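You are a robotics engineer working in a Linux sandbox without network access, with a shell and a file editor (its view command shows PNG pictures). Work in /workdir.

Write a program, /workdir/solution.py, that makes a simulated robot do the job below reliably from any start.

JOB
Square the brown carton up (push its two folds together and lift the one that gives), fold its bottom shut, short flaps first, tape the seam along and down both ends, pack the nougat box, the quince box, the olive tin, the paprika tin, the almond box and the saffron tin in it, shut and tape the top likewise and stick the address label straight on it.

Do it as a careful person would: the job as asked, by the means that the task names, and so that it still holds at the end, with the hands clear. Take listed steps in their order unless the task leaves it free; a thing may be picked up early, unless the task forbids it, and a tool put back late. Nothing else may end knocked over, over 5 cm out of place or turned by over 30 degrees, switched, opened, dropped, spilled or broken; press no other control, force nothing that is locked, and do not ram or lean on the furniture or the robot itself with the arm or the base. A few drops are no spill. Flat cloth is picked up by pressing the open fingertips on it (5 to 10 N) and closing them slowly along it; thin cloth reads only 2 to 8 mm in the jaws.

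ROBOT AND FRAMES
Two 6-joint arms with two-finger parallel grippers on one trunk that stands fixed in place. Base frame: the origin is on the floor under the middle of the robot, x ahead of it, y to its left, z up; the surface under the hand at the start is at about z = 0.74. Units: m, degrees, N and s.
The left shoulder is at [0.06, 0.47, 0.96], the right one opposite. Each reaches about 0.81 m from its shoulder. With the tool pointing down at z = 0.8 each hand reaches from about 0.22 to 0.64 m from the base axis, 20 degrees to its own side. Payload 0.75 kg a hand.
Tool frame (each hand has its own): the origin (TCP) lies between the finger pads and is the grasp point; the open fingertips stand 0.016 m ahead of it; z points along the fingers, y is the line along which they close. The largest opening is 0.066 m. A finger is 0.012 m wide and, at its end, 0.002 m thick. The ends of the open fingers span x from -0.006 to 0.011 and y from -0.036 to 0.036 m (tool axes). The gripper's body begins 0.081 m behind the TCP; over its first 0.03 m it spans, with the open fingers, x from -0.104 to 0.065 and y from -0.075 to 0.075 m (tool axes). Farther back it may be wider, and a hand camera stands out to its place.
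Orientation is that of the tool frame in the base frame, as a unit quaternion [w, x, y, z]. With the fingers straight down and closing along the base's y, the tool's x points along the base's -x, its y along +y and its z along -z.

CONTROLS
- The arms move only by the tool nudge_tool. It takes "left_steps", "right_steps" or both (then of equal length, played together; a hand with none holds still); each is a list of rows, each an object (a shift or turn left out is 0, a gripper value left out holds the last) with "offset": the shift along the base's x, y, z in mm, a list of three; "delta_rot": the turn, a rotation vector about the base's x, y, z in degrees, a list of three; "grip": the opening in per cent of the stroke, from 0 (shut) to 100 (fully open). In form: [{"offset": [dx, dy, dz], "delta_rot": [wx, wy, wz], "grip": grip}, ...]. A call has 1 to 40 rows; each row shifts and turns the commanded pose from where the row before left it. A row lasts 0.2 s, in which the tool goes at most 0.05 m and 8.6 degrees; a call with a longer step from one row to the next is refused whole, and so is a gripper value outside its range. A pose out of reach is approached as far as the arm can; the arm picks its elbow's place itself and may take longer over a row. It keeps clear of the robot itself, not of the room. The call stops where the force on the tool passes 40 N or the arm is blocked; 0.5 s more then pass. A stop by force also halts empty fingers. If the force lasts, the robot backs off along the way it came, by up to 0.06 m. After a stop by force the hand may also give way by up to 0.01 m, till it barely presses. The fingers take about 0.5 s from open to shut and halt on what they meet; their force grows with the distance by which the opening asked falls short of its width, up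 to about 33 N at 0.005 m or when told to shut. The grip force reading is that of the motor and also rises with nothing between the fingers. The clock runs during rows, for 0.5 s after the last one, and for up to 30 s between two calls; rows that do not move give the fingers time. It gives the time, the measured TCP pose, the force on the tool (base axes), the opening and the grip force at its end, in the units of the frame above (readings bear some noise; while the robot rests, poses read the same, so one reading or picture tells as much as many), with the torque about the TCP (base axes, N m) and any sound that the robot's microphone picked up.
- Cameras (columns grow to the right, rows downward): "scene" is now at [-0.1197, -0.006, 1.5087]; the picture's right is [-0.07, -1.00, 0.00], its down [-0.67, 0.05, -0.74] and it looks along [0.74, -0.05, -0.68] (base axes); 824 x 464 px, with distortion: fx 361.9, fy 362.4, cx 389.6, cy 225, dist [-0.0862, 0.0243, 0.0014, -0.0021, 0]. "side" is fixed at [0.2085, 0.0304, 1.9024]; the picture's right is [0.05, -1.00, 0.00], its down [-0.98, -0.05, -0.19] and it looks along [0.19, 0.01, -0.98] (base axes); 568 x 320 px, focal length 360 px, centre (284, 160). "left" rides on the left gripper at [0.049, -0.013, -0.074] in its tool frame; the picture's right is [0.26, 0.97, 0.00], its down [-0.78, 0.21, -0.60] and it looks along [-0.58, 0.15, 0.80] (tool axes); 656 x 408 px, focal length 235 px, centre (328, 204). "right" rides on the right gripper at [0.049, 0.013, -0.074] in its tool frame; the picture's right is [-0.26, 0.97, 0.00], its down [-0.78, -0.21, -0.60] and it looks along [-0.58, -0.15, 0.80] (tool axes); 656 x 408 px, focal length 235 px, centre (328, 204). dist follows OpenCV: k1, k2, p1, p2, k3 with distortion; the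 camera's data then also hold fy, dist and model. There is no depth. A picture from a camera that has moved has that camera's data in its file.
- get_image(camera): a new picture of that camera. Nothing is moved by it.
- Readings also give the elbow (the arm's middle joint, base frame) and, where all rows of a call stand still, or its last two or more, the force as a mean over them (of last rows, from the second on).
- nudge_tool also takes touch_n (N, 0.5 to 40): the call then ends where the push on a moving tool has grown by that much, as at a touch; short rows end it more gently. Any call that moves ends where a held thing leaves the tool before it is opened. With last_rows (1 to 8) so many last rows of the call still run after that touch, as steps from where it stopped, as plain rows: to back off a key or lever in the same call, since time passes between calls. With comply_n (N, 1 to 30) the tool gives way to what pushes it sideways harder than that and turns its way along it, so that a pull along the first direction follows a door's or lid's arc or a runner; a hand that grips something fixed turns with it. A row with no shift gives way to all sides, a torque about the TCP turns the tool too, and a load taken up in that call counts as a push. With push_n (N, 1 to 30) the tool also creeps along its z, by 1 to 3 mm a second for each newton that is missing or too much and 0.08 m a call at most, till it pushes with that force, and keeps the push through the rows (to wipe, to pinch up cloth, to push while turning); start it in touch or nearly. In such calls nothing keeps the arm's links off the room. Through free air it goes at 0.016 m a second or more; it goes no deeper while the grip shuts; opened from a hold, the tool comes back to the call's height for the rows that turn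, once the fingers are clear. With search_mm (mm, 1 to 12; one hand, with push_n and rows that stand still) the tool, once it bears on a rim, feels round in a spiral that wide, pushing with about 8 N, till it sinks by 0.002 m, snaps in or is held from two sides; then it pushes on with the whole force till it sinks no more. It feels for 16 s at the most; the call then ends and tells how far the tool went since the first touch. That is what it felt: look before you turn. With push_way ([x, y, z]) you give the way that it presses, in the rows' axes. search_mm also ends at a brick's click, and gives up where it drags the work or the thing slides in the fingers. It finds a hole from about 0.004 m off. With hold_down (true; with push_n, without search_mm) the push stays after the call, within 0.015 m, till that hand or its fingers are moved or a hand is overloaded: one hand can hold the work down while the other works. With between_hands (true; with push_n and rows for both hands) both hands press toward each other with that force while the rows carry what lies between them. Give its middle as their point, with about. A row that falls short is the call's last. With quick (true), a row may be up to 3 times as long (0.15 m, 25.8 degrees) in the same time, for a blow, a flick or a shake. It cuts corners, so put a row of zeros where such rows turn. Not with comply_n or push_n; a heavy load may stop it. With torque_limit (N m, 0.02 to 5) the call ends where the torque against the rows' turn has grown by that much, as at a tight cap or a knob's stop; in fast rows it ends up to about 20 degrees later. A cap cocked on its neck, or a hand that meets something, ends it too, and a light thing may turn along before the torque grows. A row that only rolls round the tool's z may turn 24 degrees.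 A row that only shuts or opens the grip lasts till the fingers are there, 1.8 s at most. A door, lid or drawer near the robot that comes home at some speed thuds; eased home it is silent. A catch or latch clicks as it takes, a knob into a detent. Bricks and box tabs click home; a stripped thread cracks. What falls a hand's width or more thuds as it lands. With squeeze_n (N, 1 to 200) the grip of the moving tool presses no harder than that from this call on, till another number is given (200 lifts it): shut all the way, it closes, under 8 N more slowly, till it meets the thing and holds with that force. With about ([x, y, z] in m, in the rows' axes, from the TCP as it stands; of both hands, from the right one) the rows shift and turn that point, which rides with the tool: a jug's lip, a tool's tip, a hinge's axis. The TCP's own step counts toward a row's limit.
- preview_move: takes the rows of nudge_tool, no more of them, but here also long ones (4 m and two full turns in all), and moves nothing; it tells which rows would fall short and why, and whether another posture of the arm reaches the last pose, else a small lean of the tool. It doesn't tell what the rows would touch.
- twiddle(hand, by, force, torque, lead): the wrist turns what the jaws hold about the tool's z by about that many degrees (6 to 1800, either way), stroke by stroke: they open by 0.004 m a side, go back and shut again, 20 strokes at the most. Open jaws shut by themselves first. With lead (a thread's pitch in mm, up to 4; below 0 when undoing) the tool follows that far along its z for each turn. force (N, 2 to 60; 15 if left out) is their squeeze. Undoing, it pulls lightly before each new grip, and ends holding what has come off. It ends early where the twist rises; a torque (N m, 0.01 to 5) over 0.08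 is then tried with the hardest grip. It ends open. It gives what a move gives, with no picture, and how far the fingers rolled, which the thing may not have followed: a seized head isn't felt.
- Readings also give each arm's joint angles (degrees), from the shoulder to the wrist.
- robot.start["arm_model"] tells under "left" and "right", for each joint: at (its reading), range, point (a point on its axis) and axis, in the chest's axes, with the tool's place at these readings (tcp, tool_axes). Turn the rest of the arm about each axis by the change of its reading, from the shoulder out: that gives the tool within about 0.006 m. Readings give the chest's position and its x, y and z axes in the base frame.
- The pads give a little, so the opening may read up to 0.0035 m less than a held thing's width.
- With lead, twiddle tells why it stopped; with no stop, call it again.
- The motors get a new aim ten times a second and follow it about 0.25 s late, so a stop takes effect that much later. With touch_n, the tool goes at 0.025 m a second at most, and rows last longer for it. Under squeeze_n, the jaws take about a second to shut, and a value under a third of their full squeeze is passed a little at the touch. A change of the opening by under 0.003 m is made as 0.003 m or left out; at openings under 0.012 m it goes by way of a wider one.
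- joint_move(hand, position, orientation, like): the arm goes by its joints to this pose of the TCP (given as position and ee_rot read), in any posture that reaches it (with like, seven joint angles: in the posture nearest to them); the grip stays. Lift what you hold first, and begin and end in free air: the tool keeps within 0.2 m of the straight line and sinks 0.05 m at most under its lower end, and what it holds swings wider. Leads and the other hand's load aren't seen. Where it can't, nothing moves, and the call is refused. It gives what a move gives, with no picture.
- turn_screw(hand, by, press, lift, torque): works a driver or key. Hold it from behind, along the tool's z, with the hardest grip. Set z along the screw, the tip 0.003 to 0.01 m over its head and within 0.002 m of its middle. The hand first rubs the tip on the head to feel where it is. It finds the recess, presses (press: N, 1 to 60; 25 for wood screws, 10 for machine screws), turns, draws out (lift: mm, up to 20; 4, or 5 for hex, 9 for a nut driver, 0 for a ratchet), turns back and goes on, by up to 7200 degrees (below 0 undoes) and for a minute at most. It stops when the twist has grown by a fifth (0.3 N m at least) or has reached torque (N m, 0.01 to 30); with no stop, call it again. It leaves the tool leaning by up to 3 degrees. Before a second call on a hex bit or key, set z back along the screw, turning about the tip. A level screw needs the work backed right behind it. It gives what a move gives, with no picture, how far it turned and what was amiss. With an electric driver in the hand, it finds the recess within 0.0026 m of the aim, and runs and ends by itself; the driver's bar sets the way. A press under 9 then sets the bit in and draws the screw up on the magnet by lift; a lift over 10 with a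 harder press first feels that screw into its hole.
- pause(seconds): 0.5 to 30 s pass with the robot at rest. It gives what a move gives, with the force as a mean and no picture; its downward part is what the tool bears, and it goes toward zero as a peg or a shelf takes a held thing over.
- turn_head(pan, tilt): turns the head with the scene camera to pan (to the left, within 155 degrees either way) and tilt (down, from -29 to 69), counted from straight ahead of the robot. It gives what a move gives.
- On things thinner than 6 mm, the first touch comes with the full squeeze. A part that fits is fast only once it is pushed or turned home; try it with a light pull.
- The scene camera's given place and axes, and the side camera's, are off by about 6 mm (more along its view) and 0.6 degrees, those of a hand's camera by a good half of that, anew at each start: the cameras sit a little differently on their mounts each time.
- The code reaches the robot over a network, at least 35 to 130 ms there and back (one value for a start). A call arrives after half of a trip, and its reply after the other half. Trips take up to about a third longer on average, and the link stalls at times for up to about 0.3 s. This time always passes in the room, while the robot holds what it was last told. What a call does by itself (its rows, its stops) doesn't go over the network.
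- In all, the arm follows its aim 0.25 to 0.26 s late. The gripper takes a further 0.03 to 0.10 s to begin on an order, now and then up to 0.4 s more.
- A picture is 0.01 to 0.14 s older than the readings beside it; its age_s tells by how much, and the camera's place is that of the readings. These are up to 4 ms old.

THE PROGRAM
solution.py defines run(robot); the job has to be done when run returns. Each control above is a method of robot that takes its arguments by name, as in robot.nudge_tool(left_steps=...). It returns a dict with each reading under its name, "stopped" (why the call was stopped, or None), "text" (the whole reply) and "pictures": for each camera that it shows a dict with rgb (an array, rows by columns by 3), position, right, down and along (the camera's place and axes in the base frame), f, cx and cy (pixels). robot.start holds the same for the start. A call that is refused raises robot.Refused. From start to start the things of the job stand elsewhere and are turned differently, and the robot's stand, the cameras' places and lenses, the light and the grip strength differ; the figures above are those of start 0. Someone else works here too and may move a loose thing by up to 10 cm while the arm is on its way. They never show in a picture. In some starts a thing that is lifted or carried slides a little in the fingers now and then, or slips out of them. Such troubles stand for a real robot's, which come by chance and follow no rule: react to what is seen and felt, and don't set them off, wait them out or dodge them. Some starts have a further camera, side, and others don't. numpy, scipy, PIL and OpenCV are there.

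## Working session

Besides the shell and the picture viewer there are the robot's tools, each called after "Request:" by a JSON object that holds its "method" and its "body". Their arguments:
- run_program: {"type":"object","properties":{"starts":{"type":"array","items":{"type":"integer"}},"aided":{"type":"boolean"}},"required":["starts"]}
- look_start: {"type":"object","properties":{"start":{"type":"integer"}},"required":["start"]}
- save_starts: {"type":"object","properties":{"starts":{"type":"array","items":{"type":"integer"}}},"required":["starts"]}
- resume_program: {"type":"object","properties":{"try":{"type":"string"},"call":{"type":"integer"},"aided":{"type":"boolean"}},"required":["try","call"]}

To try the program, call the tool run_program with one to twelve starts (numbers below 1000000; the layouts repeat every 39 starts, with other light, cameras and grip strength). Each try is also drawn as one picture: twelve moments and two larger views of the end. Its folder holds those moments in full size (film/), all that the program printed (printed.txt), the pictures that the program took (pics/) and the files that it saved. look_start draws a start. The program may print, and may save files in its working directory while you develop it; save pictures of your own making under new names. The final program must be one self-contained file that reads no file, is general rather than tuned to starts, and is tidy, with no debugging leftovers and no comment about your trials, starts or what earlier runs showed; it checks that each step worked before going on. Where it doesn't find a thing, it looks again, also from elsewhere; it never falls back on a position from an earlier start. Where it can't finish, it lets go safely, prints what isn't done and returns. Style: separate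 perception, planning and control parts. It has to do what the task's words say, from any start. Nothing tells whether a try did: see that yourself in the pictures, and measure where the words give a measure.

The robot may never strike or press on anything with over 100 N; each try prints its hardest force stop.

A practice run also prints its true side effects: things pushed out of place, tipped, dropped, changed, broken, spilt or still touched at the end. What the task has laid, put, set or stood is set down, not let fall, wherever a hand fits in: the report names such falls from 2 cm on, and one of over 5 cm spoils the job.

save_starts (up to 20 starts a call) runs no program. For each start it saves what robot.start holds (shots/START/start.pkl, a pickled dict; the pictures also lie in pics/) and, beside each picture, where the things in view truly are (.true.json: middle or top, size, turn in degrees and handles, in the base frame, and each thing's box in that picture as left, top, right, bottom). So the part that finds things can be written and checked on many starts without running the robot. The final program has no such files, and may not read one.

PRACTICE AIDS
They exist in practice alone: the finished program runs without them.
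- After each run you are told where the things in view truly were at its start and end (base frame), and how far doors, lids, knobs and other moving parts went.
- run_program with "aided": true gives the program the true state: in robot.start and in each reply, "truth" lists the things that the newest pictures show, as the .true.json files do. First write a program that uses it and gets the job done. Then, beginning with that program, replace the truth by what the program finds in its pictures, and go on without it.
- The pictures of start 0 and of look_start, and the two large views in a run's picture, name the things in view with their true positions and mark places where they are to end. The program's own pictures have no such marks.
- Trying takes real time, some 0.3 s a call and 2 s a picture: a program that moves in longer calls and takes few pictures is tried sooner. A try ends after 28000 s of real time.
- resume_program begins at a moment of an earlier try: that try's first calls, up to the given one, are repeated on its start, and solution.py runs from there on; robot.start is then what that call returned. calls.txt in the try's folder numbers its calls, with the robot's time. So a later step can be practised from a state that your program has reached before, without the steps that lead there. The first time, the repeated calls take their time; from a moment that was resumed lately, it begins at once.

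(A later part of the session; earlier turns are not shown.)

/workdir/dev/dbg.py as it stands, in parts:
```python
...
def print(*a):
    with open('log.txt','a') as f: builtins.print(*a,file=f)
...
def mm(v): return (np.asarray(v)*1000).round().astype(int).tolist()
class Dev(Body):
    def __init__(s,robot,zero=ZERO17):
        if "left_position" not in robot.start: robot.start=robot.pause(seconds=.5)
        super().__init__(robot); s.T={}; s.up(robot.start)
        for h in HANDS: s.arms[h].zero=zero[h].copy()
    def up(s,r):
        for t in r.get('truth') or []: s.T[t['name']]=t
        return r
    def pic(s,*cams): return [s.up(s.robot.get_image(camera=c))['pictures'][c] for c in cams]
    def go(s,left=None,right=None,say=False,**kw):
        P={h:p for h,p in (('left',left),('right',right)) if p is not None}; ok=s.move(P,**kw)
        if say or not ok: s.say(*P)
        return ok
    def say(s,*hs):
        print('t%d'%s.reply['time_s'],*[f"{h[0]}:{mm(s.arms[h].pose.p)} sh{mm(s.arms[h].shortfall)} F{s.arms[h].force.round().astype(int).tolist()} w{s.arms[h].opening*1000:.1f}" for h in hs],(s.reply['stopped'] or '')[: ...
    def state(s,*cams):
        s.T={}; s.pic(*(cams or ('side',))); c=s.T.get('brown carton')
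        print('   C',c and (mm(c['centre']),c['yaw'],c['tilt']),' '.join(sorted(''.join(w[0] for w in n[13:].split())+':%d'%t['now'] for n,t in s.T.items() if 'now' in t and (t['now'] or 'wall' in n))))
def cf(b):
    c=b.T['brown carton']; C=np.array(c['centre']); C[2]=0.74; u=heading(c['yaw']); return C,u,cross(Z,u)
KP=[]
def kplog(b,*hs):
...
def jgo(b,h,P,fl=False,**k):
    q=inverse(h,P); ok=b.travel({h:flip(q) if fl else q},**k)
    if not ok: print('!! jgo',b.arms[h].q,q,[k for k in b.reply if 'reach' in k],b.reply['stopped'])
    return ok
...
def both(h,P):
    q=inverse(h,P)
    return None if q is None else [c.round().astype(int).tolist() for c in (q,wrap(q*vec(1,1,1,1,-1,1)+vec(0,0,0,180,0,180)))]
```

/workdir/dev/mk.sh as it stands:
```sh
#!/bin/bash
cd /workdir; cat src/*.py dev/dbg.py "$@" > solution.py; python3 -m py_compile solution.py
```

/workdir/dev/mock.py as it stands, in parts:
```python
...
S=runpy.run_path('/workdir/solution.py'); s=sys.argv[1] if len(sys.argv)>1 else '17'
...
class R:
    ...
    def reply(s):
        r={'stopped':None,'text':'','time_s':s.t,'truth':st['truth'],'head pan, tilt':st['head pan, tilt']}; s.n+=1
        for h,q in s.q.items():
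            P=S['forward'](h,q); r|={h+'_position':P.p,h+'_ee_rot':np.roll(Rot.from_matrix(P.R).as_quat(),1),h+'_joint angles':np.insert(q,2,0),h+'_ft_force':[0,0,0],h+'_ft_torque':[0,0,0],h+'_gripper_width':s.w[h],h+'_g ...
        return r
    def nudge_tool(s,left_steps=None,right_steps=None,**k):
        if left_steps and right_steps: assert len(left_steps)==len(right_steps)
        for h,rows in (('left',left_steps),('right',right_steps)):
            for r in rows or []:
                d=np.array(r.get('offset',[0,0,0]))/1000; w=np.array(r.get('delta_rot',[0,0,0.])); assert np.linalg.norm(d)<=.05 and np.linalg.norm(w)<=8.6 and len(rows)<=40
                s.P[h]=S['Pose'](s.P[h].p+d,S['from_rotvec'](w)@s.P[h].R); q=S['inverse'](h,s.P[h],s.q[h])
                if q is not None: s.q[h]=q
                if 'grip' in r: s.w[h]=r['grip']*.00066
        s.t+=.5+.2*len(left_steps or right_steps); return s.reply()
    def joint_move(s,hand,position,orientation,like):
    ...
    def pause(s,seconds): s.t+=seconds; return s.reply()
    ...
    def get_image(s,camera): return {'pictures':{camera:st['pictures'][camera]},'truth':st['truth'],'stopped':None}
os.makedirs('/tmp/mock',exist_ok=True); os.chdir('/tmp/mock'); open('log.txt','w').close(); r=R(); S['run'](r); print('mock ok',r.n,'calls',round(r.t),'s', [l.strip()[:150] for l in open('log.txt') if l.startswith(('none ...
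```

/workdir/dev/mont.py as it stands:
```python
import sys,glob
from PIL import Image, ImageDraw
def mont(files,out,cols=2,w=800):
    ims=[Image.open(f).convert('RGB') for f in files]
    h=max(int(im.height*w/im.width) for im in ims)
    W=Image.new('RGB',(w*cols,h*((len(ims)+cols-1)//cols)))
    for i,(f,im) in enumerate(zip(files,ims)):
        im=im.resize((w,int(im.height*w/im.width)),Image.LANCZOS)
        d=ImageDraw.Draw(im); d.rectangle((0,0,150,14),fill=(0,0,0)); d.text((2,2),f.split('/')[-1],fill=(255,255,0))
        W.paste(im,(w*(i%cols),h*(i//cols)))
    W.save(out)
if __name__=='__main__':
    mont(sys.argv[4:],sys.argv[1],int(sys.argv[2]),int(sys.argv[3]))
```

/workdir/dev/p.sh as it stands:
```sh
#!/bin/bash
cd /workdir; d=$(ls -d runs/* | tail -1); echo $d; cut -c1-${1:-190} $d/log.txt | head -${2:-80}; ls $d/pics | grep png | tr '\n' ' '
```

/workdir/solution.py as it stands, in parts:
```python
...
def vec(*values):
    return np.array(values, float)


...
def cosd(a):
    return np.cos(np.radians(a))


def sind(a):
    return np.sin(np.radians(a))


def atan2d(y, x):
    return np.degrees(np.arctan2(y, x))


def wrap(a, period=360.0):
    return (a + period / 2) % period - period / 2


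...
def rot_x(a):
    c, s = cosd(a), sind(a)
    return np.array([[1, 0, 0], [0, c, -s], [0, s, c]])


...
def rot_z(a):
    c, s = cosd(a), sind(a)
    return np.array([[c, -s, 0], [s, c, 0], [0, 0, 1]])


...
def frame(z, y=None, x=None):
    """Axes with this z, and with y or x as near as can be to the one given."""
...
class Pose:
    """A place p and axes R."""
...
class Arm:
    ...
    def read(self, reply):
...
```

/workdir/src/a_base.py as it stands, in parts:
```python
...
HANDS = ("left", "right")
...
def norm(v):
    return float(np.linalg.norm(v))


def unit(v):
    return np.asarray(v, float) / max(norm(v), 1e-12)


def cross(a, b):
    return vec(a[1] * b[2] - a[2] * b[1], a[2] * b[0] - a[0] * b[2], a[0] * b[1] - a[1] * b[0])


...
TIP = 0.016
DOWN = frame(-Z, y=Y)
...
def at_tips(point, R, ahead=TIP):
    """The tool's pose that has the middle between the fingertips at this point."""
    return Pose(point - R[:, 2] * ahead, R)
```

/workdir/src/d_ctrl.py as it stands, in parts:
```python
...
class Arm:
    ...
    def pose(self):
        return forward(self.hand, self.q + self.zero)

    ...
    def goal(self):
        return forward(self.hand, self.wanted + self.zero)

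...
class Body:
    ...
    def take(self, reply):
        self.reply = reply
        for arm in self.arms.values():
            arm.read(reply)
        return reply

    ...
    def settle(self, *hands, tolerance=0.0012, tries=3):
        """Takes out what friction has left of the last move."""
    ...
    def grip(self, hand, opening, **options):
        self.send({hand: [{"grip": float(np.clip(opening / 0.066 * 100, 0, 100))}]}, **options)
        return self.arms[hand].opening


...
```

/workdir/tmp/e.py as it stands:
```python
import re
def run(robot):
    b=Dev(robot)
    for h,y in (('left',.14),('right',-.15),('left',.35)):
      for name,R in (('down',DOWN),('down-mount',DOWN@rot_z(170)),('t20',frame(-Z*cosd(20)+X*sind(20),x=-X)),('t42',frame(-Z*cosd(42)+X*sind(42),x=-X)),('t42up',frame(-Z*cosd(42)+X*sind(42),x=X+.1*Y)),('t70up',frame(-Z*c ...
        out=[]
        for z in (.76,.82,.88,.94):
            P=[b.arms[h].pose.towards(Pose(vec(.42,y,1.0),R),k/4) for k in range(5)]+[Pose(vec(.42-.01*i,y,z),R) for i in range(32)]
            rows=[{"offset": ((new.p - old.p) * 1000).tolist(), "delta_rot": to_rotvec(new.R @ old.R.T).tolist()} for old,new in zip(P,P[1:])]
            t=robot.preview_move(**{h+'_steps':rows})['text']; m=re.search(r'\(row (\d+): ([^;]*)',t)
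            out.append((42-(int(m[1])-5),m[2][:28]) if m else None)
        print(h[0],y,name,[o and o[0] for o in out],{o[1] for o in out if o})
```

```bash
cd /workdir; dev/p.sh 170
```

```text
runs/035_start17
l 0.14 down [20, 18, None, None] {'the arm would meet the robot'}
l 0.14 down-mount [21, 19, None, None] {'the arm would meet the robot'}
l 0.14 t20 [26, 19, None, None] {'the arm would meet the robot'}
l 0.14 t42 [27, 20, None, None] {'the arm would meet the robot'}
l 0.14 t42up [33, 33, None, None] {'the arm would meet the robot'}
l 0.14 t70up [38, 32, 32, None] {'the arm would meet the robot'}
l 0.14 t90y [40, 39, 27, None] {'the arm would meet the robot'}
l 0.14 side [34, 30, 25, 14] {'joint 6 at its end (1 is at '}
r -0.15 down [20, 18, None, None] {'the arm would meet the robot'}
r -0.15 down-mount [43, 43, 43, 43] {'joint 6 at its end (1 is at '}
r -0.15 t20 [26, 19, None, None] {'the arm would meet the robot'}
r -0.15 t42 [28, 20, None, None] {'the arm would meet the robot'}
r -0.15 t42up [44, 44, 44, 44] {'joint 6 at its end (1 is at '}
r -0.15 t70up [44, 44, 44, 44] {'joint 6 at its end (1 is at '}
r -0.15 t90y [44, 44, 44, 44] {'joint 6 at its end (1 is at '}
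r -0.15 side [25, 25, 20, None] {'the arm would meet the robot'}
l 0.35 down [20, 18, 14, None] {'the arm would meet the robot'}
l 0.35 down-mount [21, 19, 14, None] {'the arm would meet the robot'}
l 0.35 t20 [26, 20, 15, None] {'the arm would meet the robot'}
l 0.35 t42 [33, 23, 18, 13] {'joint 6 at its end (1 is at ', 'the arm would meet the robot'}
l 0.35 t42up [33, 33, 19, None] {'the arm would meet the robot'}
l 0.35 t70up [38, 32, 32, 21] {'the arm would meet the robot'}
l 0.35 t90y [39, 39, 31, 19] {'the arm would meet the robot'}
l 0.35 side [35, 32, 27, 19] {'joint 6 at its end (1 is at ', 'the arm would meet the robot'}
000_left.png 000_right.png 000_scene.png 000_side.png 
```

```bash
cd /workdir; cat >> dev/dbg.py <<'E'
def panels(th,fl):
    """centres of the carton's parts in the frame of the front wall (origin under its middle)"""
    e=vec(cosd(th),0,sind(th)); n=vec(-sind(th),0,cosd(th)); A=vec(-.105,0,.0035); B=vec(.105,0,.0035)
    W={'front':((A+B)/2-Z*.002,Z,.049),'back':((A+B)/2+e*.14+Z*.002,-Z,.049),'left':(A+e*.07+n*.002,-n,.045),'right':(B+e*.07-n*.002,n,.045)}; o={}
    for k,(c,inw,h) in W.items():
        o['brown carton' if k=='front' else f'brown carton {k} wall']=c
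        for s,nm in ((-1,'bottom'),(1,'top')):
            nm=f'brown carton {k} {nm} flap'; a=fl.get(nm,0); o[nm]=c+s*Y*h+.035*(s*Y*cosd(a)+inw*sind(a))
    return o
def truth_carton(b,K0=None):
    b.T={}; b.pic('side','scene'); T=b.T; fl={n:t['now'] for n,t in T.items() if 'flap' in n}
    ths=[t['now'] if 'back' not in n else 180-t['now'] for n,t in T.items() if n.endswith('wall')]; P=panels(ths[0] if ths else 90,fl)
    ns=[n for n in P if n in T]; A=np.array([P[n] for n in ns]); Bq=np.array([T[n]['centre'] for n in ns])
    if len(ns)<3: print('!! few',ns); return K0,ths[0] if ths else 90,fl
    R=Rotation.align_vectors(Bq-Bq.mean(0),A-A.mean(0))[0].as_matrix(); K=Pose(Bq.mean(0)-R@A.mean(0),R); th=ths[0] if ths else 90
    print('   K mid',mm(K@(vec(0,0,.0035)+.07*vec(cosd(th),0,sind(th)))),'u',round(atan2d(R[1,0],R[0,0])),'v',R[:,1].round(2).tolist(),'th',th,' '.join(''.join(w[0] for w in n[13:-5].split())+':%d'%a for n,a in sorted(fl.items()) if abs(a)>.9),'err',mm(np.abs(K@A-Bq).max()),len(ns))
    return K,th,fl
E
cat >> tmp/steps.py <<'E'

def stand_path(K,th,mid,yaw,gam=30,sx=1,bend=40):
    e=vec(cosd(th),0,sind(th)); hinge=vec(.09,-.049,.0055+.14*e[2]); cen=vec(0,0,.0035)+.07*e
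    def rel(a):
        d=vec(0,cosd(a),-sind(a)); return Pose(hinge-d*.052,frame(d*cosd(gam)-X*sind(gam),x=X*sx))
    R1=rot_z(yaw)@rot_x(-90); out=[]
    for s in np.linspace(0,1,13):
        y0=atan2d(K.R[1,0],K.R[0,0]); R=rot_z(y0+wrap(yaw-y0)*s)@rot_x(-90*s)
        c=(K@cen)*(1-s)+mid*s; Ks=Pose(c-R@cen,R); Ks.p[2]+=.74+.008*sind(180*s)-(Ks@vec(0,.119,0))[2]
        out.append(Ks@rel(max(0,bend-90*s*.8)))
    return out
E
cat > tmp/f.py <<'E'
exec(open('solution.py').read().split('def run(')[0]); print=builtins.print
K=Pose(vec(.395,.138,.74),rot_z(-94))
for gam in (0,20,40):
  for sx in (1,-1):
    P=stand_path(K,22,vec(.41,.05,0),-90,gam,sx); print(gam,sx,[both('right',P[i]) for i in (0,12)],mm(P[0].p),mm(P[12].p))
E
dev/mk.sh tmp/steps.py tmp/e.py; python3 tmp/f.py
```

```text
0 1 [[[81, 53, 64, -55, 69, 18], [81, 53, 64, 125, -69, -162]], None] [300, 54, 831] [438, 25, 960]
0 -1 [[[81, 53, 64, -55, 69, -162], [81, 53, 64, 125, -69, 18]], None] [300, 54, 831] [438, 25, 960]
20 1 [[[79, 42, 88, -74, 44, 38], [79, 42, 88, 106, -44, -142]], [[48, 53, 27, 13, 85, -41], [48, 53, 27, -167, -85, 139]]] [300, 54, 831] [438, 25, 960]
20 -1 [[[79, 42, 88, -74, 44, -142], [79, 42, 88, 106, -44, 38]], [[48, 53, 27, 13, 85, 139], [48, 53, 27, -167, -85, -41]]] [300, 54, 831] [438, 25, 960]
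40 1 [[[74, 37, 103, -121, 31, 80], [74, 37, 103, 59, -31, -100]], [[44, 38, 62, 34, 56, -59], [44, 38, 62, -146, -56, 121]]] [300, 54, 831] [438, 25, 960]
40 -1 [[[74, 37, 103, -121, 31, -100], [74, 37, 103, 59, -31, 80]], [[44, 38, 62, 34, 56, 121], [44, 38, 62, -146, -56, -59]]] [300, 54, 831] [438, 25, 960]
```

```bash
cd /workdir; cat > tmp/e.py <<'E'
def run(robot):
    b=Dev(robot); K,th,fl=truth_carton(b)
    P=stand_path(K,th,vec(.41,.05,0),-90,30,1,32); G=P[0]-Z*.024+K.R[:,1]*.0; G=G+K.R[:,1]*-.006; back=-G.R[:,2]; print(mm(G.p),both('right',G))
    b.go(left=Pose([.33,.35,1.0],DOWN)); b.go(right=b.right.goal+Z*.12)
    jgo(b,'right',G+back*.05+Z*.1,grip={'right':.04}); b.go(right=G+back*.05,say=True); b.go(right=G,step=.015,say=True); b.pic('right')
    b.go(right=P[0],step=.005,grip={'right':0},free=False,say=True); b.pic('right'); truth_carton(b)
    b.go(right=P[1:7],free=False,say=True); truth_carton(b)
    b.go(right=P[7:],free=False,say=True); truth_carton(b); b.pic('right')
    b.grip('right',.03); b.go(right=b.right.goal-b.right.goal.R[:,2]*.06); truth_carton(b); b.pic('right')
E
dev/mk.sh tmp/steps.py tmp/e.py; python3 dev/mock.py 17 2>&1| tail -1
```

```text
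<run_path>.Failure: the right arm does not reach [ 0.3 -0.   1.1]
```

Request:
{"method": "resume_program", "body": {"try": "033_start17", "call": 36, "aided": true}}

```text
start 17: the program ran to its end; ended at 65 s after 24 calls; force stops 0; side effects: none; picture: runs/036_start17/film.png
truly, at the start (base frame, m): brown carton middle [0.406, 0.068, 0.742], turned -90.0 degrees; nougat box middle [0.415, 0.449, 0.762], turned 79.0 degrees; brown carton inside top [0.363, 0.068, 0.813], turned -90.0 degrees; quince box middle [0.484, 0.383, 0.767], turned 79.0 degrees; olive tin middle [0.503, 0.485, 0.765], turned 79.0 degrees; paprika tin middle [0.56, 0.358, 0.77], turned 79.0 degrees; almond box middle [0.582, 0.469, 0.768], turned 79.0 degrees; saffron tin middle [0.634, 0.401, 0.762], turned 79.0 degrees; address label middle [0.437, -0.415, 0.815], turned -90.0 degrees; brown carton back bottom flap middle [0.322, -0.072, 0.751], turned to 0.0 degrees (shut 90.0, open 0.0); brown carton front bottom flap middle [0.322, 0.068, 0.742], turned to 0.0 degrees (shut 90.0, open 0.0); brown carton left bottom flap middle [0.326, 0.103, 0.748], turned to 0.0 degrees (shut 90.0, open 0.0); brown carton back wall middle [0.405, -0.072, 0.751], turned to 178.0 degrees (shut 90.0, open 0.0); brown carton left wall middle [0.406, 0.103, 0.748], turned to 2.0 degrees (shut 90.0, open 0.0); goods board middle [0.513, 0.43, 0.745], turned 79.0 degrees; brown carton back top flap middle [0.489, -0.072, 0.751], turned to 0.0 degrees (shut 90.0, open 0.0)
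truly, at the end (base frame, m): brown carton middle [0.395, 0.138, 0.742], turned -94.0 degrees; nougat box middle [0.415, 0.449, 0.762], turned 79.0 degrees; brown carton inside top [0.353, 0.141, 0.813], turned -94.0 degrees; quince box middle [0.484, 0.383, 0.767], turned 79.0 degrees; olive tin middle [0.503, 0.485, 0.765], turned 79.0 degrees; paprika tin middle [0.56, 0.358, 0.77], turned 79.0 degrees; almond box middle [0.582, 0.469, 0.768], turned 79.0 degrees; saffron tin middle [0.634, 0.401, 0.762], turned 79.0 degrees; address label middle [0.437, -0.415, 0.815], turned -90.0 degrees; brown carton back top flap middle [0.471, 0.004, 0.798], turned to 0.0 degrees (shut 90.0, open 0.0); brown carton back wall middle [0.387, 0.009, 0.798], turned to 158.1 degrees (shut 90.0, open 0.0); brown carton back bottom flap middle [0.303, 0.014, 0.798], turned to 0.0 degrees (shut 90.0, open 0.0); brown carton right bottom flap middle [0.305, -0.027, 0.768], turned to -0.0 degrees (shut 90.0, open 0.0); brown carton left bottom flap middle [0.318, 0.184, 0.772], turned to 0.0 degrees (shut 90.0, open 0.0); brown carton left top flap middle [0.478, 0.174, 0.772], turned to 0.0 degrees (shut 90.0, open 0.0); brown carton front top flap middle [0.479, 0.133, 0.742], turned to 0.0 degrees (shut 90.0, open 0.0)
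truly, parts that move: brown carton back bottom flap turns from 90 (shut) to 0 (open) degrees: 0 at the start, 0 to 0 on the way, 0 at the end; brown carton front bottom flap turns from 90 (shut) to 0 (open) degrees: 0 at the start, 0 to 0.2 on the way, 0.2 at the end; brown carton left bottom flap turns from 90 (shut) to 0 (open) degrees: 0 at the start, 0 to 0 on the way, 0 at the end; brown carton back wall turns from 90 (shut) to 0 (open) degrees: 178 at the start, 158.1 to 178 on the way, 158.1 at the end; brown carton left wall turns from 90 (shut) to 0 (open) degrees: 2 at the start, 2 to 21.9 on the way, 21.9 at the end; brown carton back top flap turns from 90 (shut) to 0 (open) degrees: 0 at the start, 0 to 0 on the way, 0 at the end; brown carton right wall turns from 90 (shut) to 0 (open) degrees: 21.9 at the start, 21.9 to 21.9 on the way, 21.9 at the end; brown carton left top flap turns from 90 (shut) to 0 (open) degrees: 0 at the start, 0 to 0 on the way, 0 at the end
```

```bash
cd /workdir; dev/p.sh 170; d=$(ls -d runs/* | tail -1)/pics; python3 dev/mont.py tmp/a.png 2 600 $(ls $d/*right.png | head -3) $(ls $d/*scene.png | tail -1)
```

```text
runs/036_start17
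   K mid [391, 74, 770] u -94 v [1.0, -0.06, 0.0] th 21.9  err 0 8
[291, 55, 801] [[80, 45, 96, -104, 44, 65], [80, 45, 96, 76, -44, -115]]
t55 r:[252, 31, 867] sh[0, 0, 0] F[0, -1, 2] w40.0  right hand out of reach,  
t55 r:[252, 31, 866] sh[0, 0, 0] F[-2, -3, 5] w40.0  right hand out of reach,  
t57 r:[252, 32, 868] sh[0, 0, 0] F[-1, 0, 3] w0.0  right hand out of reach,  
   K mid [391, 74, 770] u -94 v [1.0, -0.06, 0.0] th 21.900000000000006  err 1 8
t58 r:[252, 32, 868] sh[0, 0, 0] F[-2, -2, 4] w0.0  right hand out of reach,  
   K mid [391, 74, 770] u -94 v [1.0, -0.06, 0.0] th 21.900000000000006  err 1 8
t62 r:[440, 20, 951] sh[-2, 5, 9] F[-5, -4, -2] w0.0  
   K mid [391, 74, 770] u -94 v [1.0, -0.06, 0.0] th 21.900000000000006  err 1 8
   K mid [391, 74, 770] u -94 v [1.0, -0.06, 0.0] th 21.900000000000006  err 1 8
048_side.png 049_scene.png 057_right.png 059_right.png 060_side.png 061_scene.png 063_side.png 064_scene.png 066_side.png 067_scene.png 068_right.png 071_side.png 072_scene.png 073_right.png 
```

```bash
cd /workdir; cat >> src/a_base.py <<'E'


HAND_HULL = np.array([(x, y, z) for x in (-0.104, 0.065) for y in (-0.075, 0.075) for z in (-0.081, -0.111)]
                     + [(x, y, z) for x in (-0.03, 0.03) for y in (-0.03, 0.03) for z in (-0.16, -0.23)]
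                     + [(0, y, TIP) for y in (-0.036, 0.036)])
PLATFORM_FRONT, PLATFORM_TOP = 0.185, 0.83


def platform_clearance(pose):
    """How far the hand keeps from the platform that the arms stand on."""
    hull = pose @ HAND_HULL
    return float(np.maximum(hull[:, 0] - PLATFORM_FRONT, hull[:, 2] - PLATFORM_TOP).min())
E
python3 - <<'E'
s=open('dev/mock.py').read()
s=s.replace("                if q is not None: s.q[h]=q\n","                if q is not None: s.q[h]=q\n                if S['platform_clearance'](s.P[h])<-.003 or (s.P[h]@S['HAND_HULL'][:-2])[:,2].min()<.745: s.warn.setdefault((s.n,h),s.P[h].p.round(2).tolist())\n")
s=s.replace("s.n=0\n","s.n=0; s.warn={}\n",1).replace("'calls',round(r.t),'s',","'calls',round(r.t),'s','hull',r.warn,")
open('dev/mock.py','w').write(s)
E
cat > tmp/steps.py <<'E'

def corner_at(point,R): return Pose(point-R@vec(-.006,0,TIP),R)
def diamond(B,u,th,sl,lead,tl,tr,inset=0.):
    """both tools on the two folds; B the lower right hinge"""
    v=cross(Z,u); e=u*cosd(th-sl)+Z*sind(th-sl); A=B+.21*(-u*cosd(sl)+Z*sind(sl)); D=B+.14*e; d=unit(D-A)
    n=u*sind(th-sl)-Z*cosd(th-sl)
    return (corner_at(A-u*.003+Z*.002+d*lead+inset*.3*e,frame(-Z*cosd(tl)+u*sind(tl),y=v)),corner_at(D+u*.003-d*lead-inset*e,frame(-Z*cosd(tr)-u*sind(tr),y=-v)))
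def shape(th):
    s=np.clip((th-45)/75,0,1.2); return s*24,17+min(45,45*np.clip((th-30)/80,0,2)),20+25*np.clip((th-30)/60,0,1)
def squeeze_path(B,u,ths,leads,inset=0.):
    P=[diamond(B+u*.07*(1-cosd(th)),u,th,shape(th)[0],ld,*shape(th)[1:],inset) for th,ld in zip(ths,leads)]
    return [p[0] for p in P],[p[1] for p in P]
def pop_open(b,C,u):
    v=cross(Z,u)
    RL=frame(-Z*cosd(17)+u*sind(17),y=v); RR=frame(-Z*cosd(20)-u*sind(20),y=-v)
    L=at_tips(C-u*0.118+Z*0.0035,RL); R=at_tips(C+u*0.260+Z*0.0075,RR)
    b.go(L+Z*0.08,R+Z*0.08,grip={'right':0.066,'left':.066}); b.go([L+Z*0.02,L+Z*0.003],[R+Z*0.02,R+Z*0.003]); b.go(L,R); b.settle('right','left')
    b.go([L+u*0.010,L+u*0.022],[R-u*0.010,R-u*0.026+Z*.003],step=0.005,free=False,say=True)
    d0=norm(b.left.pose.p-b.right.pose.p); print('corners',mm((b.left.pose@vec(-.006,0,TIP)-C)@np.c_[u,v,Z]),mm((b.right.pose@vec(-.006,0,TIP)-C)@np.c_[u,v,Z]))
    for i in range(3,9):
        b.go(L+u*(0.022+.002*i),R-u*(0.026+.003*i)+Z*(.003+.01*i),step=0.005,free=False); d=norm(b.left.pose.p-b.right.pose.p)
        if d0-d>.005: break
    b.say(*HANDS)
E
cat > tmp/e.py <<'E'
def run(robot):
    b=Dev(robot); b.state(); C,u,v=cf(b); pop_open(b,C,u); B=C+u*.105+Z*.0035
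    for ths,ld in (((35,45),(.014,.010)),((55,65),(.008,.007)),((75,85),(.007,.007)),((95,105),(.007,.007)),((115,125),(.007,.007))):
        b.go(*squeeze_path(B,u,ths,ld),step=.008,turn=3,free=False,say=True); truth_carton(b)
    b.go(*squeeze_path(B,u,(115,105,95,85),(.005,.004,.003,.003)),step=.008,turn=3,free=False,say=True); truth_carton(b)
    b.go(*squeeze_path(B,u,(75,65,55,45),(.003,.003,.003,0)),step=.008,turn=3,free=False,say=True); truth_carton(b)
    b.go(b.left.goal+Z*.02-u*.04,b.right.goal+u*.03+Z*.03); truth_carton(b)
E
dev/mk.sh tmp/steps.py tmp/e.py; python3 dev/mock.py 17 "dict(centre=[.392,.134,.742],yaw=-94)" 2>&1| tail -1
```

```text
mock ok 16 calls 26 s hull {} []
```

Request:
{"method": "resume_program", "body": {"try": "019_start17", "call": 10, "aided": true}}

```text
start 17: the program ran to its end; ended at 47 s after 35 calls; force stops 0; side effects: parcel right is still touched; picture: runs/037_start17/film.png
truly, at the start (base frame, m): brown carton middle [0.406, 0.068, 0.742], turned -90.0 degrees; nougat box middle [0.415, 0.449, 0.762], turned 79.0 degrees; brown carton inside top [0.363, 0.068, 0.813], turned -90.0 degrees; quince box middle [0.484, 0.383, 0.767], turned 79.0 degrees; olive tin middle [0.503, 0.485, 0.765], turned 79.0 degrees; paprika tin middle [0.56, 0.358, 0.77], turned 79.0 degrees; almond box middle [0.582, 0.469, 0.768], turned 79.0 degrees; saffron tin middle [0.634, 0.401, 0.762], turned 79.0 degrees; address label middle [0.437, -0.415, 0.815], turned -90.0 degrees; brown carton back bottom flap middle [0.322, -0.072, 0.751], turned to 0.0 degrees (shut 90.0, open 0.0); brown carton front bottom flap middle [0.322, 0.068, 0.742], turned to 0.0 degrees (shut 90.0, open 0.0); brown carton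 left bottom flap middle [0.326, 0.103, 0.748], turned to 0.0 degrees (shut 90.0, open 0.0); brown carton back wall middle [0.405, -0.072, 0.751], turned to 178.0 degrees (shut 90.0, open 0.0); brown carton left wall middle [0.406, 0.103, 0.748], turned to 2.0 degrees (shut 90.0, open 0.0); goods board middle [0.513, 0.43, 0.745], turned 79.0 degrees; brown carton back top flap middle [0.489, -0.072, 0.751], turned to 0.0 degrees (shut 90.0, open 0.0)
truly, at the end (base frame, m): brown carton middle [0.389, 0.036, 0.742], turned -94.0 degrees; nougat box middle [0.415, 0.449, 0.762], turned 79.0 degrees; quince box middle [0.484, 0.383, 0.767], turned 79.0 degrees; olive tin middle [0.503, 0.485, 0.765], turned 79.0 degrees; paprika tin middle [0.56, 0.358, 0.77], turned 79.0 degrees; almond box middle [0.582, 0.469, 0.768], turned 79.0 degrees; saffron tin middle [0.634, 0.401, 0.762], turned 79.0 degrees; address label middle [0.437, -0.415, 0.815], turned -90.0 degrees; brown carton right wall middle [0.379, -0.098, 0.807], turned to 66.6 degrees (shut 90.0, open 0.0); brown carton right bottom flap middle [0.3, -0.092, 0.807], turned to -0.0 degrees (shut 90.0, open 0.0); brown carton back wall middle [0.385, -0.019, 0.874], turned to 113.4 degrees (shut 90.0, open 0.0); brown carton right top flap middle [0.459, -0.104, 0.807], turned to -0.0 degrees (shut 90.0, open 0.0); brown carton back bottom flap middle [0.301, -0.013, 0.874], turned to 0.0 degrees (shut 90.0, open 0.0); brown carton back top flap middle [0.469, -0.025, 0.874], turned to 0.0 degrees (shut 90.0, open 0.0); brown carton left wall middle [0.395, 0.115, 0.809], turned to 66.6 degrees (shut 90.0, open 0.0); brown carton left bottom flap middle [0.315, 0.12, 0.809], turned to 0.0 degrees (shut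 90.0, open 0.0)
truly, parts that move: brown carton back bottom flap turns from 90 (shut) to 0 (open) degrees: 0 at the start, 0 to 0 on the way, 0 at the end; brown carton front bottom flap turns from 90 (shut) to 0 (open) degrees: 0 at the start, 0 to 0 on the way, 0 at the end; brown carton left bottom flap turns from 90 (shut) to 0 (open) degrees: 0 at the start, 0 to 0 on the way, 0 at the end; brown carton back wall turns from 90 (shut) to 0 (open) degrees: 178 at the start, 55.7 to 178 on the way, 113.4 at the end; brown carton left wall turns from 90 (shut) to 0 (open) degrees: 2 at the start, 2 to 124.3 on the way, 66.6 at the end; brown carton back top flap turns from 90 (shut) to 0 (open) degrees: 0 at the start, 0 to 0 on the way, 0 at the end; brown carton right wall turns from 90 (shut) to 0 (open) degrees: 2 at the start, 2 to 124.3 on the way, 66.6 at the end; brown carton left top flap turns from 90 (shut) to 0 (open) degrees: 0 at the start, 0 to 0 on the way, 0 at the end
```

```bash
cd /workdir; dev/p.sh 150 | head -n -1; d=$(ls -d runs/* | tail -1)/pics; python3 dev/mont.py tmp/a.png 2 600 $(ls $d/*scene.png | tail -6 | head -4)
```

```text
runs/037_start17
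   C ([392, 134, 742], -94.0, 0) bw:178 lw:2 rw:2
t26 l:[401, 246, 758] sh[-2, -11, 0] F[-7, 10, 7] w66.0 r:[381, -116, 763] sh[-5, 11, 2] F[-3, -13, 4] w66.0  
corners [-102, 1, 5] [239, 6, 10]
t30 l:[404, 246, 758] sh[-5, -21, 1] F[-9, 17, 12] w65.0 r:[388, -107, 814] sh[-12, 17, 2] F[-1, -10, 0] w66.0  
t32 l:[401, 235, 758] sh[-2, -10, 2] F[-1, 7, 6] w66.0 r:[380, -100, 851] sh[-4, 5, 0] F[3, -1, -1] w66.0  
   K mid [390, 67, 791] u -94 v [1.0, -0.07, -0.01] th 38.3  err 1 8
t33 l:[399, 213, 780] sh[-1, -5, 1] F[3, 2, -4] w66.0 r:[380, -97, 871] sh[-4, 3, 0] F[3, 0, 0] w66.0  
   K mid [389, 57, 813] u -94 v [1.0, -0.07, 0.0] th 61.5  err 1 8
t35 l:[397, 191, 799] sh[-1, -8, 2] F[-1, 5, 1] w66.0 r:[380, -91, 886] sh[-4, 2, -4] F[2, 0, 1] w66.0  
   K mid [389, 50, 832] u -93 v [1.0, -0.06, -0.0] th 81.1  err 1 9
t37 l:[398, 162, 819] sh[-5, -9, 1] F[-2, 6, 2] w66.0 r:[382, -80, 895] sh[-5, 0, -7] F[-3, -4, 3] w66.0  
   K mid [391, 40, 848] u -94 v [1.0, -0.07, 0.0] th 102.6  err 1 9
t39 l:[400, 130, 841] sh[-9, -9, -1] F[0, 6, 0] w66.0 r:[384, -69, 895] sh[-6, -1, -9] F[-2, -4, 5] w65.8  
   K mid [393, 29, 860] u -94 v [1.0, -0.08, -0.0] th 124.3  err 1 9
t42 l:[396, 186, 799] sh[0, 0, 0] F[2, -2, -3] w66.0 r:[379, -92, 886] sh[-3, 0, -3] F[0, 0, -2] w66.0  
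   K mid [389, 31, 814] u -94 v [1.0, -0.07, -0.0] th 87.1  err 1 9
t45 l:[399, 232, 759] sh[0, 2, -1] F[-4, 2, 10] w66.0 r:[377, -104, 856] sh[-2, -1, -1] F[-2, -3, 0] w66.0  
   K mid [388, 22, 812] u -94 v [1.0, -0.07, 0.0] th 78.4  err 0 9
   K mid [387, 8, 808] u -94 v [1.0, -0.07, -0.0] th 66.7  err 1 9
```

```bash
cd /workdir; python3 - <<'E'
s=open('dev/dbg.py').read()
s=s.replace("        for h in HANDS: s.arms[h].zero=zero[h].copy()\n","""        for h in HANDS: s.arms[h].zero=zero[h].copy()
        s.saved={}; s.mem={}
        import glob
        if robot.start['time_s']>0:
            for f in sorted(glob.glob('/workdir/runs/*/state.pkl'))[::-1]:
                hit=[v for t,v in pickle.load(open(f,'rb')).items() if all(np.abs(v[0][h]['q']-s.arms[h].q).max()<.3 for h in HANDS) and abs(t-robot.start['time_s'])<2]
                if hit:
                    for h in HANDS: s.arms[h].__dict__.update(hit[-1][0][h])
                    s.mem=hit[-1][1]; break
            else: print('no saved state')
    def keep(s,ret=None):
        import copy
        s.saved[s.reply['time_s']]=copy.deepcopy(({h:a.__dict__ for h,a in s.arms.items()},s.mem)); pickle.dump(s.saved,open('state.pkl','wb')); return ret
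    def play(s,*a,**k): return s.keep(super().play(*a,**k))
    def settle(s,*a,**k): return s.keep(super().settle(*a,**k))
    def grip(s,*a,**k): return s.keep(super().grip(*a,**k))
""")
open('dev/dbg.py','w').write(s)
s=open('tmp/steps.py').read()
s=s.replace("s=np.clip((th-45)/75,0,1.2); return s*24,17+min(45,45*np.clip((th-30)/80,0,2)),","s=np.clip((th-45)/75,0,2); return s*24,17+min(70,45*np.clip((th-30)/80,0,2)),")
s=s.replace("B+u*.07*(1-cosd(th))","B+u*.05*(1-cosd(th))")
open('tmp/steps.py','w').write(s)
E
cat > tmp/e.py <<'E'
def run(robot):
    b=Dev(robot); b.state(); C,u,v=cf(b); pop_open(b,C,u); B=C+u*.105+Z*.0035
    def to(ths,ld): b.go(*squeeze_path(B,u,ths,[ld]*len(ths)),step=.012,turn=4,free=False,say=True); truth_carton(b)
    b.go(*squeeze_path(B,u,(35,45),(.014,.010)),step=.008,turn=3,free=False)
    to(range(55,130,10),.006); b.take(robot.pause(seconds=25))
    to(range(115,60,-10),.003); to((55,),0.)
    to(range(65,150,10),.006); to((155,),.006); to((163,),.006); to(range(155,90,-10),.003);to((85,75),.002); to((65,55),0.)
    b.go(b.left.goal+Z*.05-u*.04,b.right.goal+u*.04+Z*.04); truth_carton(b)
E
dev/mk.sh tmp/steps.py tmp/e.py; python3 dev/mock.py 17 "dict(centre=[.392,.134,.742],yaw=-94)" 2>&1| tail -1
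```

```text
mock ok 20 calls 58 s hull {} []
```

Request:
{"method": "resume_program", "body": {"try": "019_start17", "call": 10, "aided": true}}

```text
start 17: the program ran to its end; ended at 81 s after 43 calls; force stops 1, the hardest at 43 N; side effects: none; picture: runs/038_start17/film.png
truly, at the start (base frame, m): brown carton middle [0.406, 0.068, 0.742], turned -90.0 degrees; nougat box middle [0.415, 0.449, 0.762], turned 79.0 degrees; brown carton inside top [0.363, 0.068, 0.813], turned -90.0 degrees; quince box middle [0.484, 0.383, 0.767], turned 79.0 degrees; olive tin middle [0.503, 0.485, 0.765], turned 79.0 degrees; paprika tin middle [0.56, 0.358, 0.77], turned 79.0 degrees; almond box middle [0.582, 0.469, 0.768], turned 79.0 degrees; saffron tin middle [0.634, 0.401, 0.762], turned 79.0 degrees; address label middle [0.437, -0.415, 0.815], turned -90.0 degrees; brown carton back bottom flap middle [0.322, -0.072, 0.751], turned to 0.0 degrees (shut 90.0, open 0.0); brown carton front bottom flap middle [0.322, 0.068, 0.742], turned to 0.0 degrees (shut 90.0, open 0.0); brown carton left bottom flap middle [0.326, 0.103, 0.748], turned to 0.0 degrees (shut 90.0, open 0.0); brown carton back wall middle [0.405, -0.072, 0.751], turned to 178.0 degrees (shut 90.0, open 0.0); brown carton left wall middle [0.406, 0.103, 0.748], turned to 2.0 degrees (shut 90.0, open 0.0); goods board middle [0.513, 0.43, 0.745], turned 79.0 degrees; brown carton back top flap middle [0.489, -0.072, 0.751], turned to 0.0 degrees (shut 90.0, open 0.0)
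truly, at the end (base frame, m): brown carton middle [0.39, -0.004, 0.742], turned -94.0 degrees; nougat box middle [0.415, 0.449, 0.762], turned 79.0 degrees; quince box middle [0.484, 0.383, 0.767], turned 79.0 degrees; olive tin middle [0.503, 0.485, 0.765], turned 79.0 degrees; paprika tin middle [0.56, 0.358, 0.77], turned 79.0 degrees; almond box middle [0.582, 0.469, 0.768], turned 79.0 degrees; saffron tin middle [0.634, 0.401, 0.762], turned 79.0 degrees; address label middle [0.437, -0.415, 0.815], turned -90.0 degrees; brown carton right wall middle [0.383, -0.11, 0.814], turned to 90.7 degrees (shut 90.0, open 0.0); brown carton right bottom flap middle [0.303, -0.105, 0.814], turned to -0.0 degrees (shut 90.0, open 0.0); brown carton right top flap middle [0.463, -0.115, 0.814], turned to 0.0 degrees (shut 90.0, open 0.0); brown carton back wall middle [0.39, -0.002, 0.885], turned to 89.3 degrees (shut 90.0, open 0.0); brown carton back bottom flap middle [0.306, 0.003, 0.885], turned to 0.0 degrees (shut 90.0, open 0.0); brown carton back top flap middle [0.474, -0.008, 0.885], turned to 0.0 degrees (shut 90.0, open 0.0); brown carton left wall middle [0.397, 0.103, 0.814], turned to 90.7 degrees (shut 90.0, open 0.0); brown carton left bottom flap middle [0.317, 0.108, 0.814], turned to -0.0 degrees (shut 90.0, open 0.0)
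truly, parts that move: brown carton back bottom flap turns from 90 (shut) to 0 (open) degrees: 0 at the start, 0 to 0 on the way, 0 at the end; brown carton front bottom flap turns from 90 (shut) to 0 (open) degrees: 0 at the start, 0 to 0 on the way, 0 at the end; brown carton left bottom flap turns from 90 (shut) to 0 (open) degrees: 0 at the start, 0 to 0 on the way, -0 at the end; brown carton back wall turns from 90 (shut) to 0 (open) degrees: 178 at the start, 45 to 178 on the way, 89.3 at the end; brown carton left wall turns from 90 (shut) to 0 (open) degrees: 2 at the start, 2 to 135 on the way, 90.7 at the end; brown carton back top flap turns from 90 (shut) to 0 (open) degrees: 0 at the start, 0 to 0 on the way, 0 at the end; brown carton right wall turns from 90 (shut) to 0 (open) degrees: 2 at the start, 2 to 135 on the way, 90.7 at the end; brown carton left top flap turns from 90 (shut) to 0 (open) degrees: 0 at the start, 0 to 0 on the way, -0 at the end
```

```bash
cd /workdir; dev/p.sh 150 | head -n -1 | tail -n +7; d=$(ls -d runs/* | tail -1); tail -5 $d/calls.txt | tr '\n' ';'; python3 dev/mont.py tmp/a.png 2 600 $(ls $d/pics/*scene.png | tail -6 | head -4)
```

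```text
t35 l:[399, 161, 836] sh[-6, -7, 1] F[-1, 5, 2] w66.0 r:[386, -39, 895] sh[-6, -1, -8] F[-1, -3, 5] w65.8  
   K mid [389, 59, 858] u -95 v [1.0, -0.08, -0.0] th 124.2  err 1 9
t64 l:[400, 222, 780] sh[-2, 2, -1] F[-1, 0, -1] w66.0 r:[378, -86, 873] sh[-2, -1, -1] F[-3, -3, 1] w66.0  
   K mid [383, 37, 813] u -94 v [1.0, -0.07, -0.0] th 86.2  err 0 9
t65 l:[400, 233, 767] sh[-1, 1, 1] F[-3, 0, 0] w66.0 r:[378, -94, 866] sh[-2, -1, -1] F[-2, -3, 0] w66.0  
   K mid [383, 31, 813] u -94 v [1.0, -0.07, -0.0] th 81.4  err 1 9
t70 l:[404, 151, 841] sh[-12, -21, 13] F[-1, 18, -4] w65.8 r:[397, -31, 886] sh[-16, 12, -8] F[-6, -20, 13] w66.0  
   K mid [394, 43, 834] u -94 v [1.0, -0.06, -0.0] th 135.0  err 1 8
t71 l:[417, 155, 842] sh[-26, -37, 19] F[-1, 28, -8] w65.5 r:[411, -30, 888] sh[-29, 22, -16] F[-7, -30, 22] w66.0  
   K mid [408, 45, 836] u -94 v [1.0, -0.07, 0.0] th 135.0  err 1 8
t72 l:[422, 158, 843] sh[0, 0, 0] F[1, 1, 0] w66.0 r:[417, -29, 888] sh[0, 0, 0] F[2, 1, 2] w65.8 stopped in row 1 (right hand): the force on the tool
   K mid [414, 48, 836] u -93 v [1.0, -0.05, -0.0] th 135.0  err 1 8
t76 l:[393, 190, 806] sh[4, 3, 3] F[2, -2, -3] w66.0 r:[373, -70, 886] sh[5, 3, 1] F[3, 3, 0] w66.0  
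   K mid [391, 22, 808] u -94 v [1.0, -0.06, 0.0] th 112.2  err 1 9
t78 l:[393, 212, 787] sh[5, 3, 2] F[0, 1, -2] w66.0 r:[374, -84, 879] sh[3, 2, 0] F[-1, -1, -2] w66.0  
   K mid [391, 17, 810] u -94 v [1.0, -0.06, -0.0] th 107.9  err 0 9
t79 l:[395, 230, 765] sh[4, 4, 3] F[-2, 1, 1] w66.0 r:[372, -96, 861] sh[4, 2, 3] F[-2, -2, 1] w66.0  
   K mid [391, 12, 811] u -94 v [1.0, -0.06, 0.0] th 103.7  err 1 9
   K mid [390, -3, 814] u -94 v [1.0, -0.06, -0.0] th 90.8  err 1 9
49 80.0 s get_image;50 80.0 s get_image;51 81.2 s nudge_tool;52 81.3 s get_image;53 81.4 s get_image;
```

```bash
cd /workdir; cat >> tmp/steps.py <<'E'

def stand_path(K,th,mid,yaw,gam=30,sx=1,bend=20,at=.02):
    e=vec(cosd(th),0,sind(th)); hinge=vec(at,-.049,.0055+.14*e[2]); cen=vec(0,0,.0035)+.07*e
    def rel(a):
        d=vec(0,cosd(a),-sind(a)); return Pose(hinge-d*.052,frame(d*cosd(gam)-X*sind(gam),x=X*sx))
    out=[]
    for s in np.linspace(0,1,13):
        y0=atan2d(K.R[1,0],K.R[0,0]); R=rot_z(y0+wrap(yaw-y0)*s*s)@rot_x(-90*s)
        c=(K@cen)*(1-s)+mid*s; Ks=Pose(c-R@cen,R); Ks.p[2]+=.74+.004*sind(180*s)-(Ks@vec(0,.119,0))[2]
        out.append(Ks@rel(max(0,bend-90*s*.8)))
    return out
E
cat > tmp/f.py <<'E'
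exec(open('solution.py').read().split('def run(')[0]); print=builtins.print
K=Pose(vec(.39,-.004,.74),rot_z(-94))
for gam in (0,20,40):
  for sx in (1,-1):
    P=stand_path(K,90,vec(.40,-.02,0),-165,gam,sx,10); print(gam,sx,[(both('right',P[i]) or [0])[0] for i in (0,4,8,12)],mm(platform_clearance(P[0]-P[0].R[:,2]*.03)))
E
dev/mk.sh tmp/steps.py tmp/e.py; python3 tmp/f.py
```

```text
0 1 [[86, 44, 90, -83, 83, 43], [77, 34, 75, -62, 80, 16], [63, 46, 34, -31, 103, 2], [48, 31, 64, 0, 85, 33]] 10
0 -1 [[86, 44, 90, -83, 83, -137], [77, 34, 75, -62, 80, -164], [63, 46, 34, -31, 103, -178], [48, 31, 64, 0, 85, -147]] 10
20 1 [[84, 36, 108, -102, 70, 58], [76, 22, 96, -74, 56, 28], [63, 26, 70, -34, 69, 12], [53, 20, 84, -14, 60, 43]] 5
20 -1 [[84, 36, 108, -102, 70, -122], [76, 22, 96, -74, 56, -152], [63, 26, 70, -34, 69, -168], [53, 20, 84, -14, 60, -137]] 8
40 1 [[78, 31, 122, -132, 63, 76], [71, 15, 112, -102, 36, 52], [62, 15, 93, -46, 40, 24], [58, 14, 100, -41, 42, 68]] 16
40 -1 [[78, 31, 122, -132, 63, -104], [71, 15, 112, -102, 36, -128], [62, 15, 93, -46, 40, -156], [58, 14, 100, -41, 42, -112]] 13
```

```bash
cd /workdir; cat > tmp/e.py <<'E'
def run(robot):
    b=Dev(robot); K,th,fl=truth_carton(b)
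    P=stand_path(K,th,vec(.40,-.02,0),-165,25,1,12); G=P[0]-Z*.009; back=-G.R[:,2]
    b.go(left=b.left.goal+Z*.15,right=b.right.goal+Z*.1); jgo(b,'left',Pose([.33,.35,1.0],DOWN))
    jgo(b,'right',G+back*.04+Z*.13,grip={'right':.04}); b.go(right=G+back*.045+Z*.01,say=True); b.go(right=G,step=.015,say=True)
    b.go(right=P[0],step=.005,grip={'right':0},free=False,rest=2,say=True); truth_carton(b)
    b.go(right=P[1:5],free=False,say=True); truth_carton(b)
    b.go(right=P[5:9],free=False,say=True); truth_carton(b)
    b.go(right=P[9:],free=False,say=True); truth_carton(b)
    b.grip('right',.03); b.go(right=b.right.goal-b.right.goal.R[:,2]*.06); truth_carton(b); b.pic('right')
E
dev/mk.sh tmp/steps.py tmp/e.py
```

```text
(no output)
```

Request:
{"method": "resume_program", "body": {"try": "038_start17", "call": 51, "aided": true}}

```text
start 17: the program ran to its end; ended at 106 s after 24 calls; force stops 1, the hardest at 43 N; side effects: none; picture: runs/039_start17/film.png
truly, at the start (base frame, m): brown carton middle [0.406, 0.068, 0.742], turned -90.0 degrees; nougat box middle [0.415, 0.449, 0.762], turned 79.0 degrees; brown carton inside top [0.363, 0.068, 0.813], turned -90.0 degrees; quince box middle [0.484, 0.383, 0.767], turned 79.0 degrees; olive tin middle [0.503, 0.485, 0.765], turned 79.0 degrees; paprika tin middle [0.56, 0.358, 0.77], turned 79.0 degrees; almond box middle [0.582, 0.469, 0.768], turned 79.0 degrees; saffron tin middle [0.634, 0.401, 0.762], turned 79.0 degrees; address label middle [0.437, -0.415, 0.815], turned -90.0 degrees; brown carton back bottom flap middle [0.322, -0.072, 0.751], turned to 0.0 degrees (shut 90.0, open 0.0); brown carton front bottom flap middle [0.322, 0.068, 0.742], turned to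 0.0 degrees (shut 90.0, open 0.0); brown carton left bottom flap middle [0.326, 0.103, 0.748], turned to 0.0 degrees (shut 90.0, open 0.0); brown carton back wall middle [0.405, -0.072, 0.751], turned to 178.0 degrees (shut 90.0, open 0.0); brown carton left wall middle [0.406, 0.103, 0.748], turned to 2.0 degrees (shut 90.0, open 0.0); goods board middle [0.513, 0.43, 0.745], turned 79.0 degrees; brown carton back top flap middle [0.489, -0.072, 0.751], turned to 0.0 degrees (shut 90.0, open 0.0)
truly, at the end (base frame, m): brown carton middle [0.379, 0.053, 0.859], turned -164.0 degrees; nougat box middle [0.415, 0.449, 0.762], turned 79.0 degrees; brown carton inside top [0.399, -0.016, 0.901], turned -164.0 degrees; quince box middle [0.484, 0.383, 0.767], turned 79.0 degrees; olive tin middle [0.503, 0.485, 0.765], turned 79.0 degrees; paprika tin middle [0.56, 0.358, 0.77], turned 79.0 degrees; almond box middle [0.582, 0.469, 0.768], turned 79.0 degrees; saffron tin middle [0.634, 0.401, 0.762], turned 79.0 degrees; address label middle [0.437, -0.415, 0.815], turned -90.0 degrees; brown carton back bottom flap middle [0.416, -0.086, 0.943], turned to 0.3 degrees (shut 90.0, open 0.0); brown carton right bottom flap middle [0.295, -0.046, 0.939], turned to -0.0 degrees (shut 90.0, open 0.0); brown carton back wall middle [0.416, -0.086, 0.859], turned to 91.5 degrees (shut 90.0, open 0.0); brown carton front bottom flap middle [0.38, 0.052, 0.943], turned to 1.2 degrees (shut 90.0, open 0.0); brown carton right wall middle [0.295, -0.046, 0.859], turned to 88.5 degrees (shut 90.0, open 0.0); brown carton left bottom flap middle [0.5, 0.013, 0.939], turned to 0.0 degrees (shut 90.0, open 0.0); brown carton left wall middle [0.5, 0.013, 0.859], turned to 88.5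 degrees (shut 90.0, open 0.0)
truly, parts that move: brown carton back bottom flap turns from 90 (shut) to 0 (open) degrees: 0 at the start, -8.6 to 0.3 on the way, 0.3 at the end; brown carton front bottom flap turns from 90 (shut) to 0 (open) degrees: 0 at the start, 0 to 1.2 on the way, 1.2 at the end; brown carton left bottom flap turns from 90 (shut) to 0 (open) degrees: 0 at the start, 0 to 0 on the way, 0 at the end; brown carton back wall turns from 90 (shut) to 0 (open) degrees: 178 at the start, 45 to 178 on the way, 91.5 at the end; brown carton left wall turns from 90 (shut) to 0 (open) degrees: 2 at the start, 2 to 135 on the way, 88.5 at the end; brown carton back top flap turns from 90 (shut) to 0 (open) degrees: 0 at the start, 0 to 0 on the way, 0 at the end; brown carton right wall turns from 90 (shut) to 0 (open) degrees: 2 at the start, 2 to 135 on the way, 88.5 at the end; brown carton left top flap turns from 90 (shut) to 0 (open) degrees: 0 at the start, 0 to 0 on the way, -0 at the end
```

```bash
cd /workdir; dev/p.sh 150 | head -n -1; d=$(ls -d runs/* | tail -1); tail -5 $d/calls.txt | tr '\n' ';'; python3 dev/mont.py tmp/a.png 2 600 $(ls $d/pics/*scene.png | tail -4 | head -2) $(ls $d/pics/*.png | tail -2)
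```

```text
runs/039_start17
   K mid [390, -3, 814] u -94 v [1.0, -0.06, -0.0] th 90.8  err 1 9
t93 r:[248, -34, 907] sh[-1, 0, -1] F[0, 0, 2] w40.0  
t94 r:[289, -17, 888] sh[-1, -1, -1] F[-1, -3, 2] w40.0  
t96 r:[291, -18, 899] sh[-2, 0, -2] F[1, 4, -2] w2.6  
   K mid [389, -4, 815] u -94 v [1.0, -0.07, -0.02] th 89.3 bb:-8 fb:1 err 1 9
t98 r:[339, -18, 979] sh[0, -1, 1] F[0, 0, -4] w2.3  
   K mid [391, -6, 865] u -102 v [0.85, -0.18, -0.5] th 88.5 fb:1 err 1 9
t100 r:[395, -39, 1006] sh[-1, 0, 1] F[-2, -3, -2] w2.3  
   K mid [397, -12, 882] u -125 v [0.4, -0.3, -0.87] th 88.4 fb:1 err 1 8
t103 r:[398, -94, 961] sh[1, -1, -1] F[2, 4, 0] w2.3  
   K mid [399, -18, 862] u -164 v [-0.02, 0.01, -1.0] th 88.9 fb:1 err 1 8
   K mid [398, -17, 859] u -164 v [-0.0, 0.0, -1.0] th 88.5 fb:1 err 0 8
71 104.6 s nudge_tool;72 105.6 s nudge_tool;73 105.7 s get_image;74 105.8 s get_image;75 105.9 s get_image;
```

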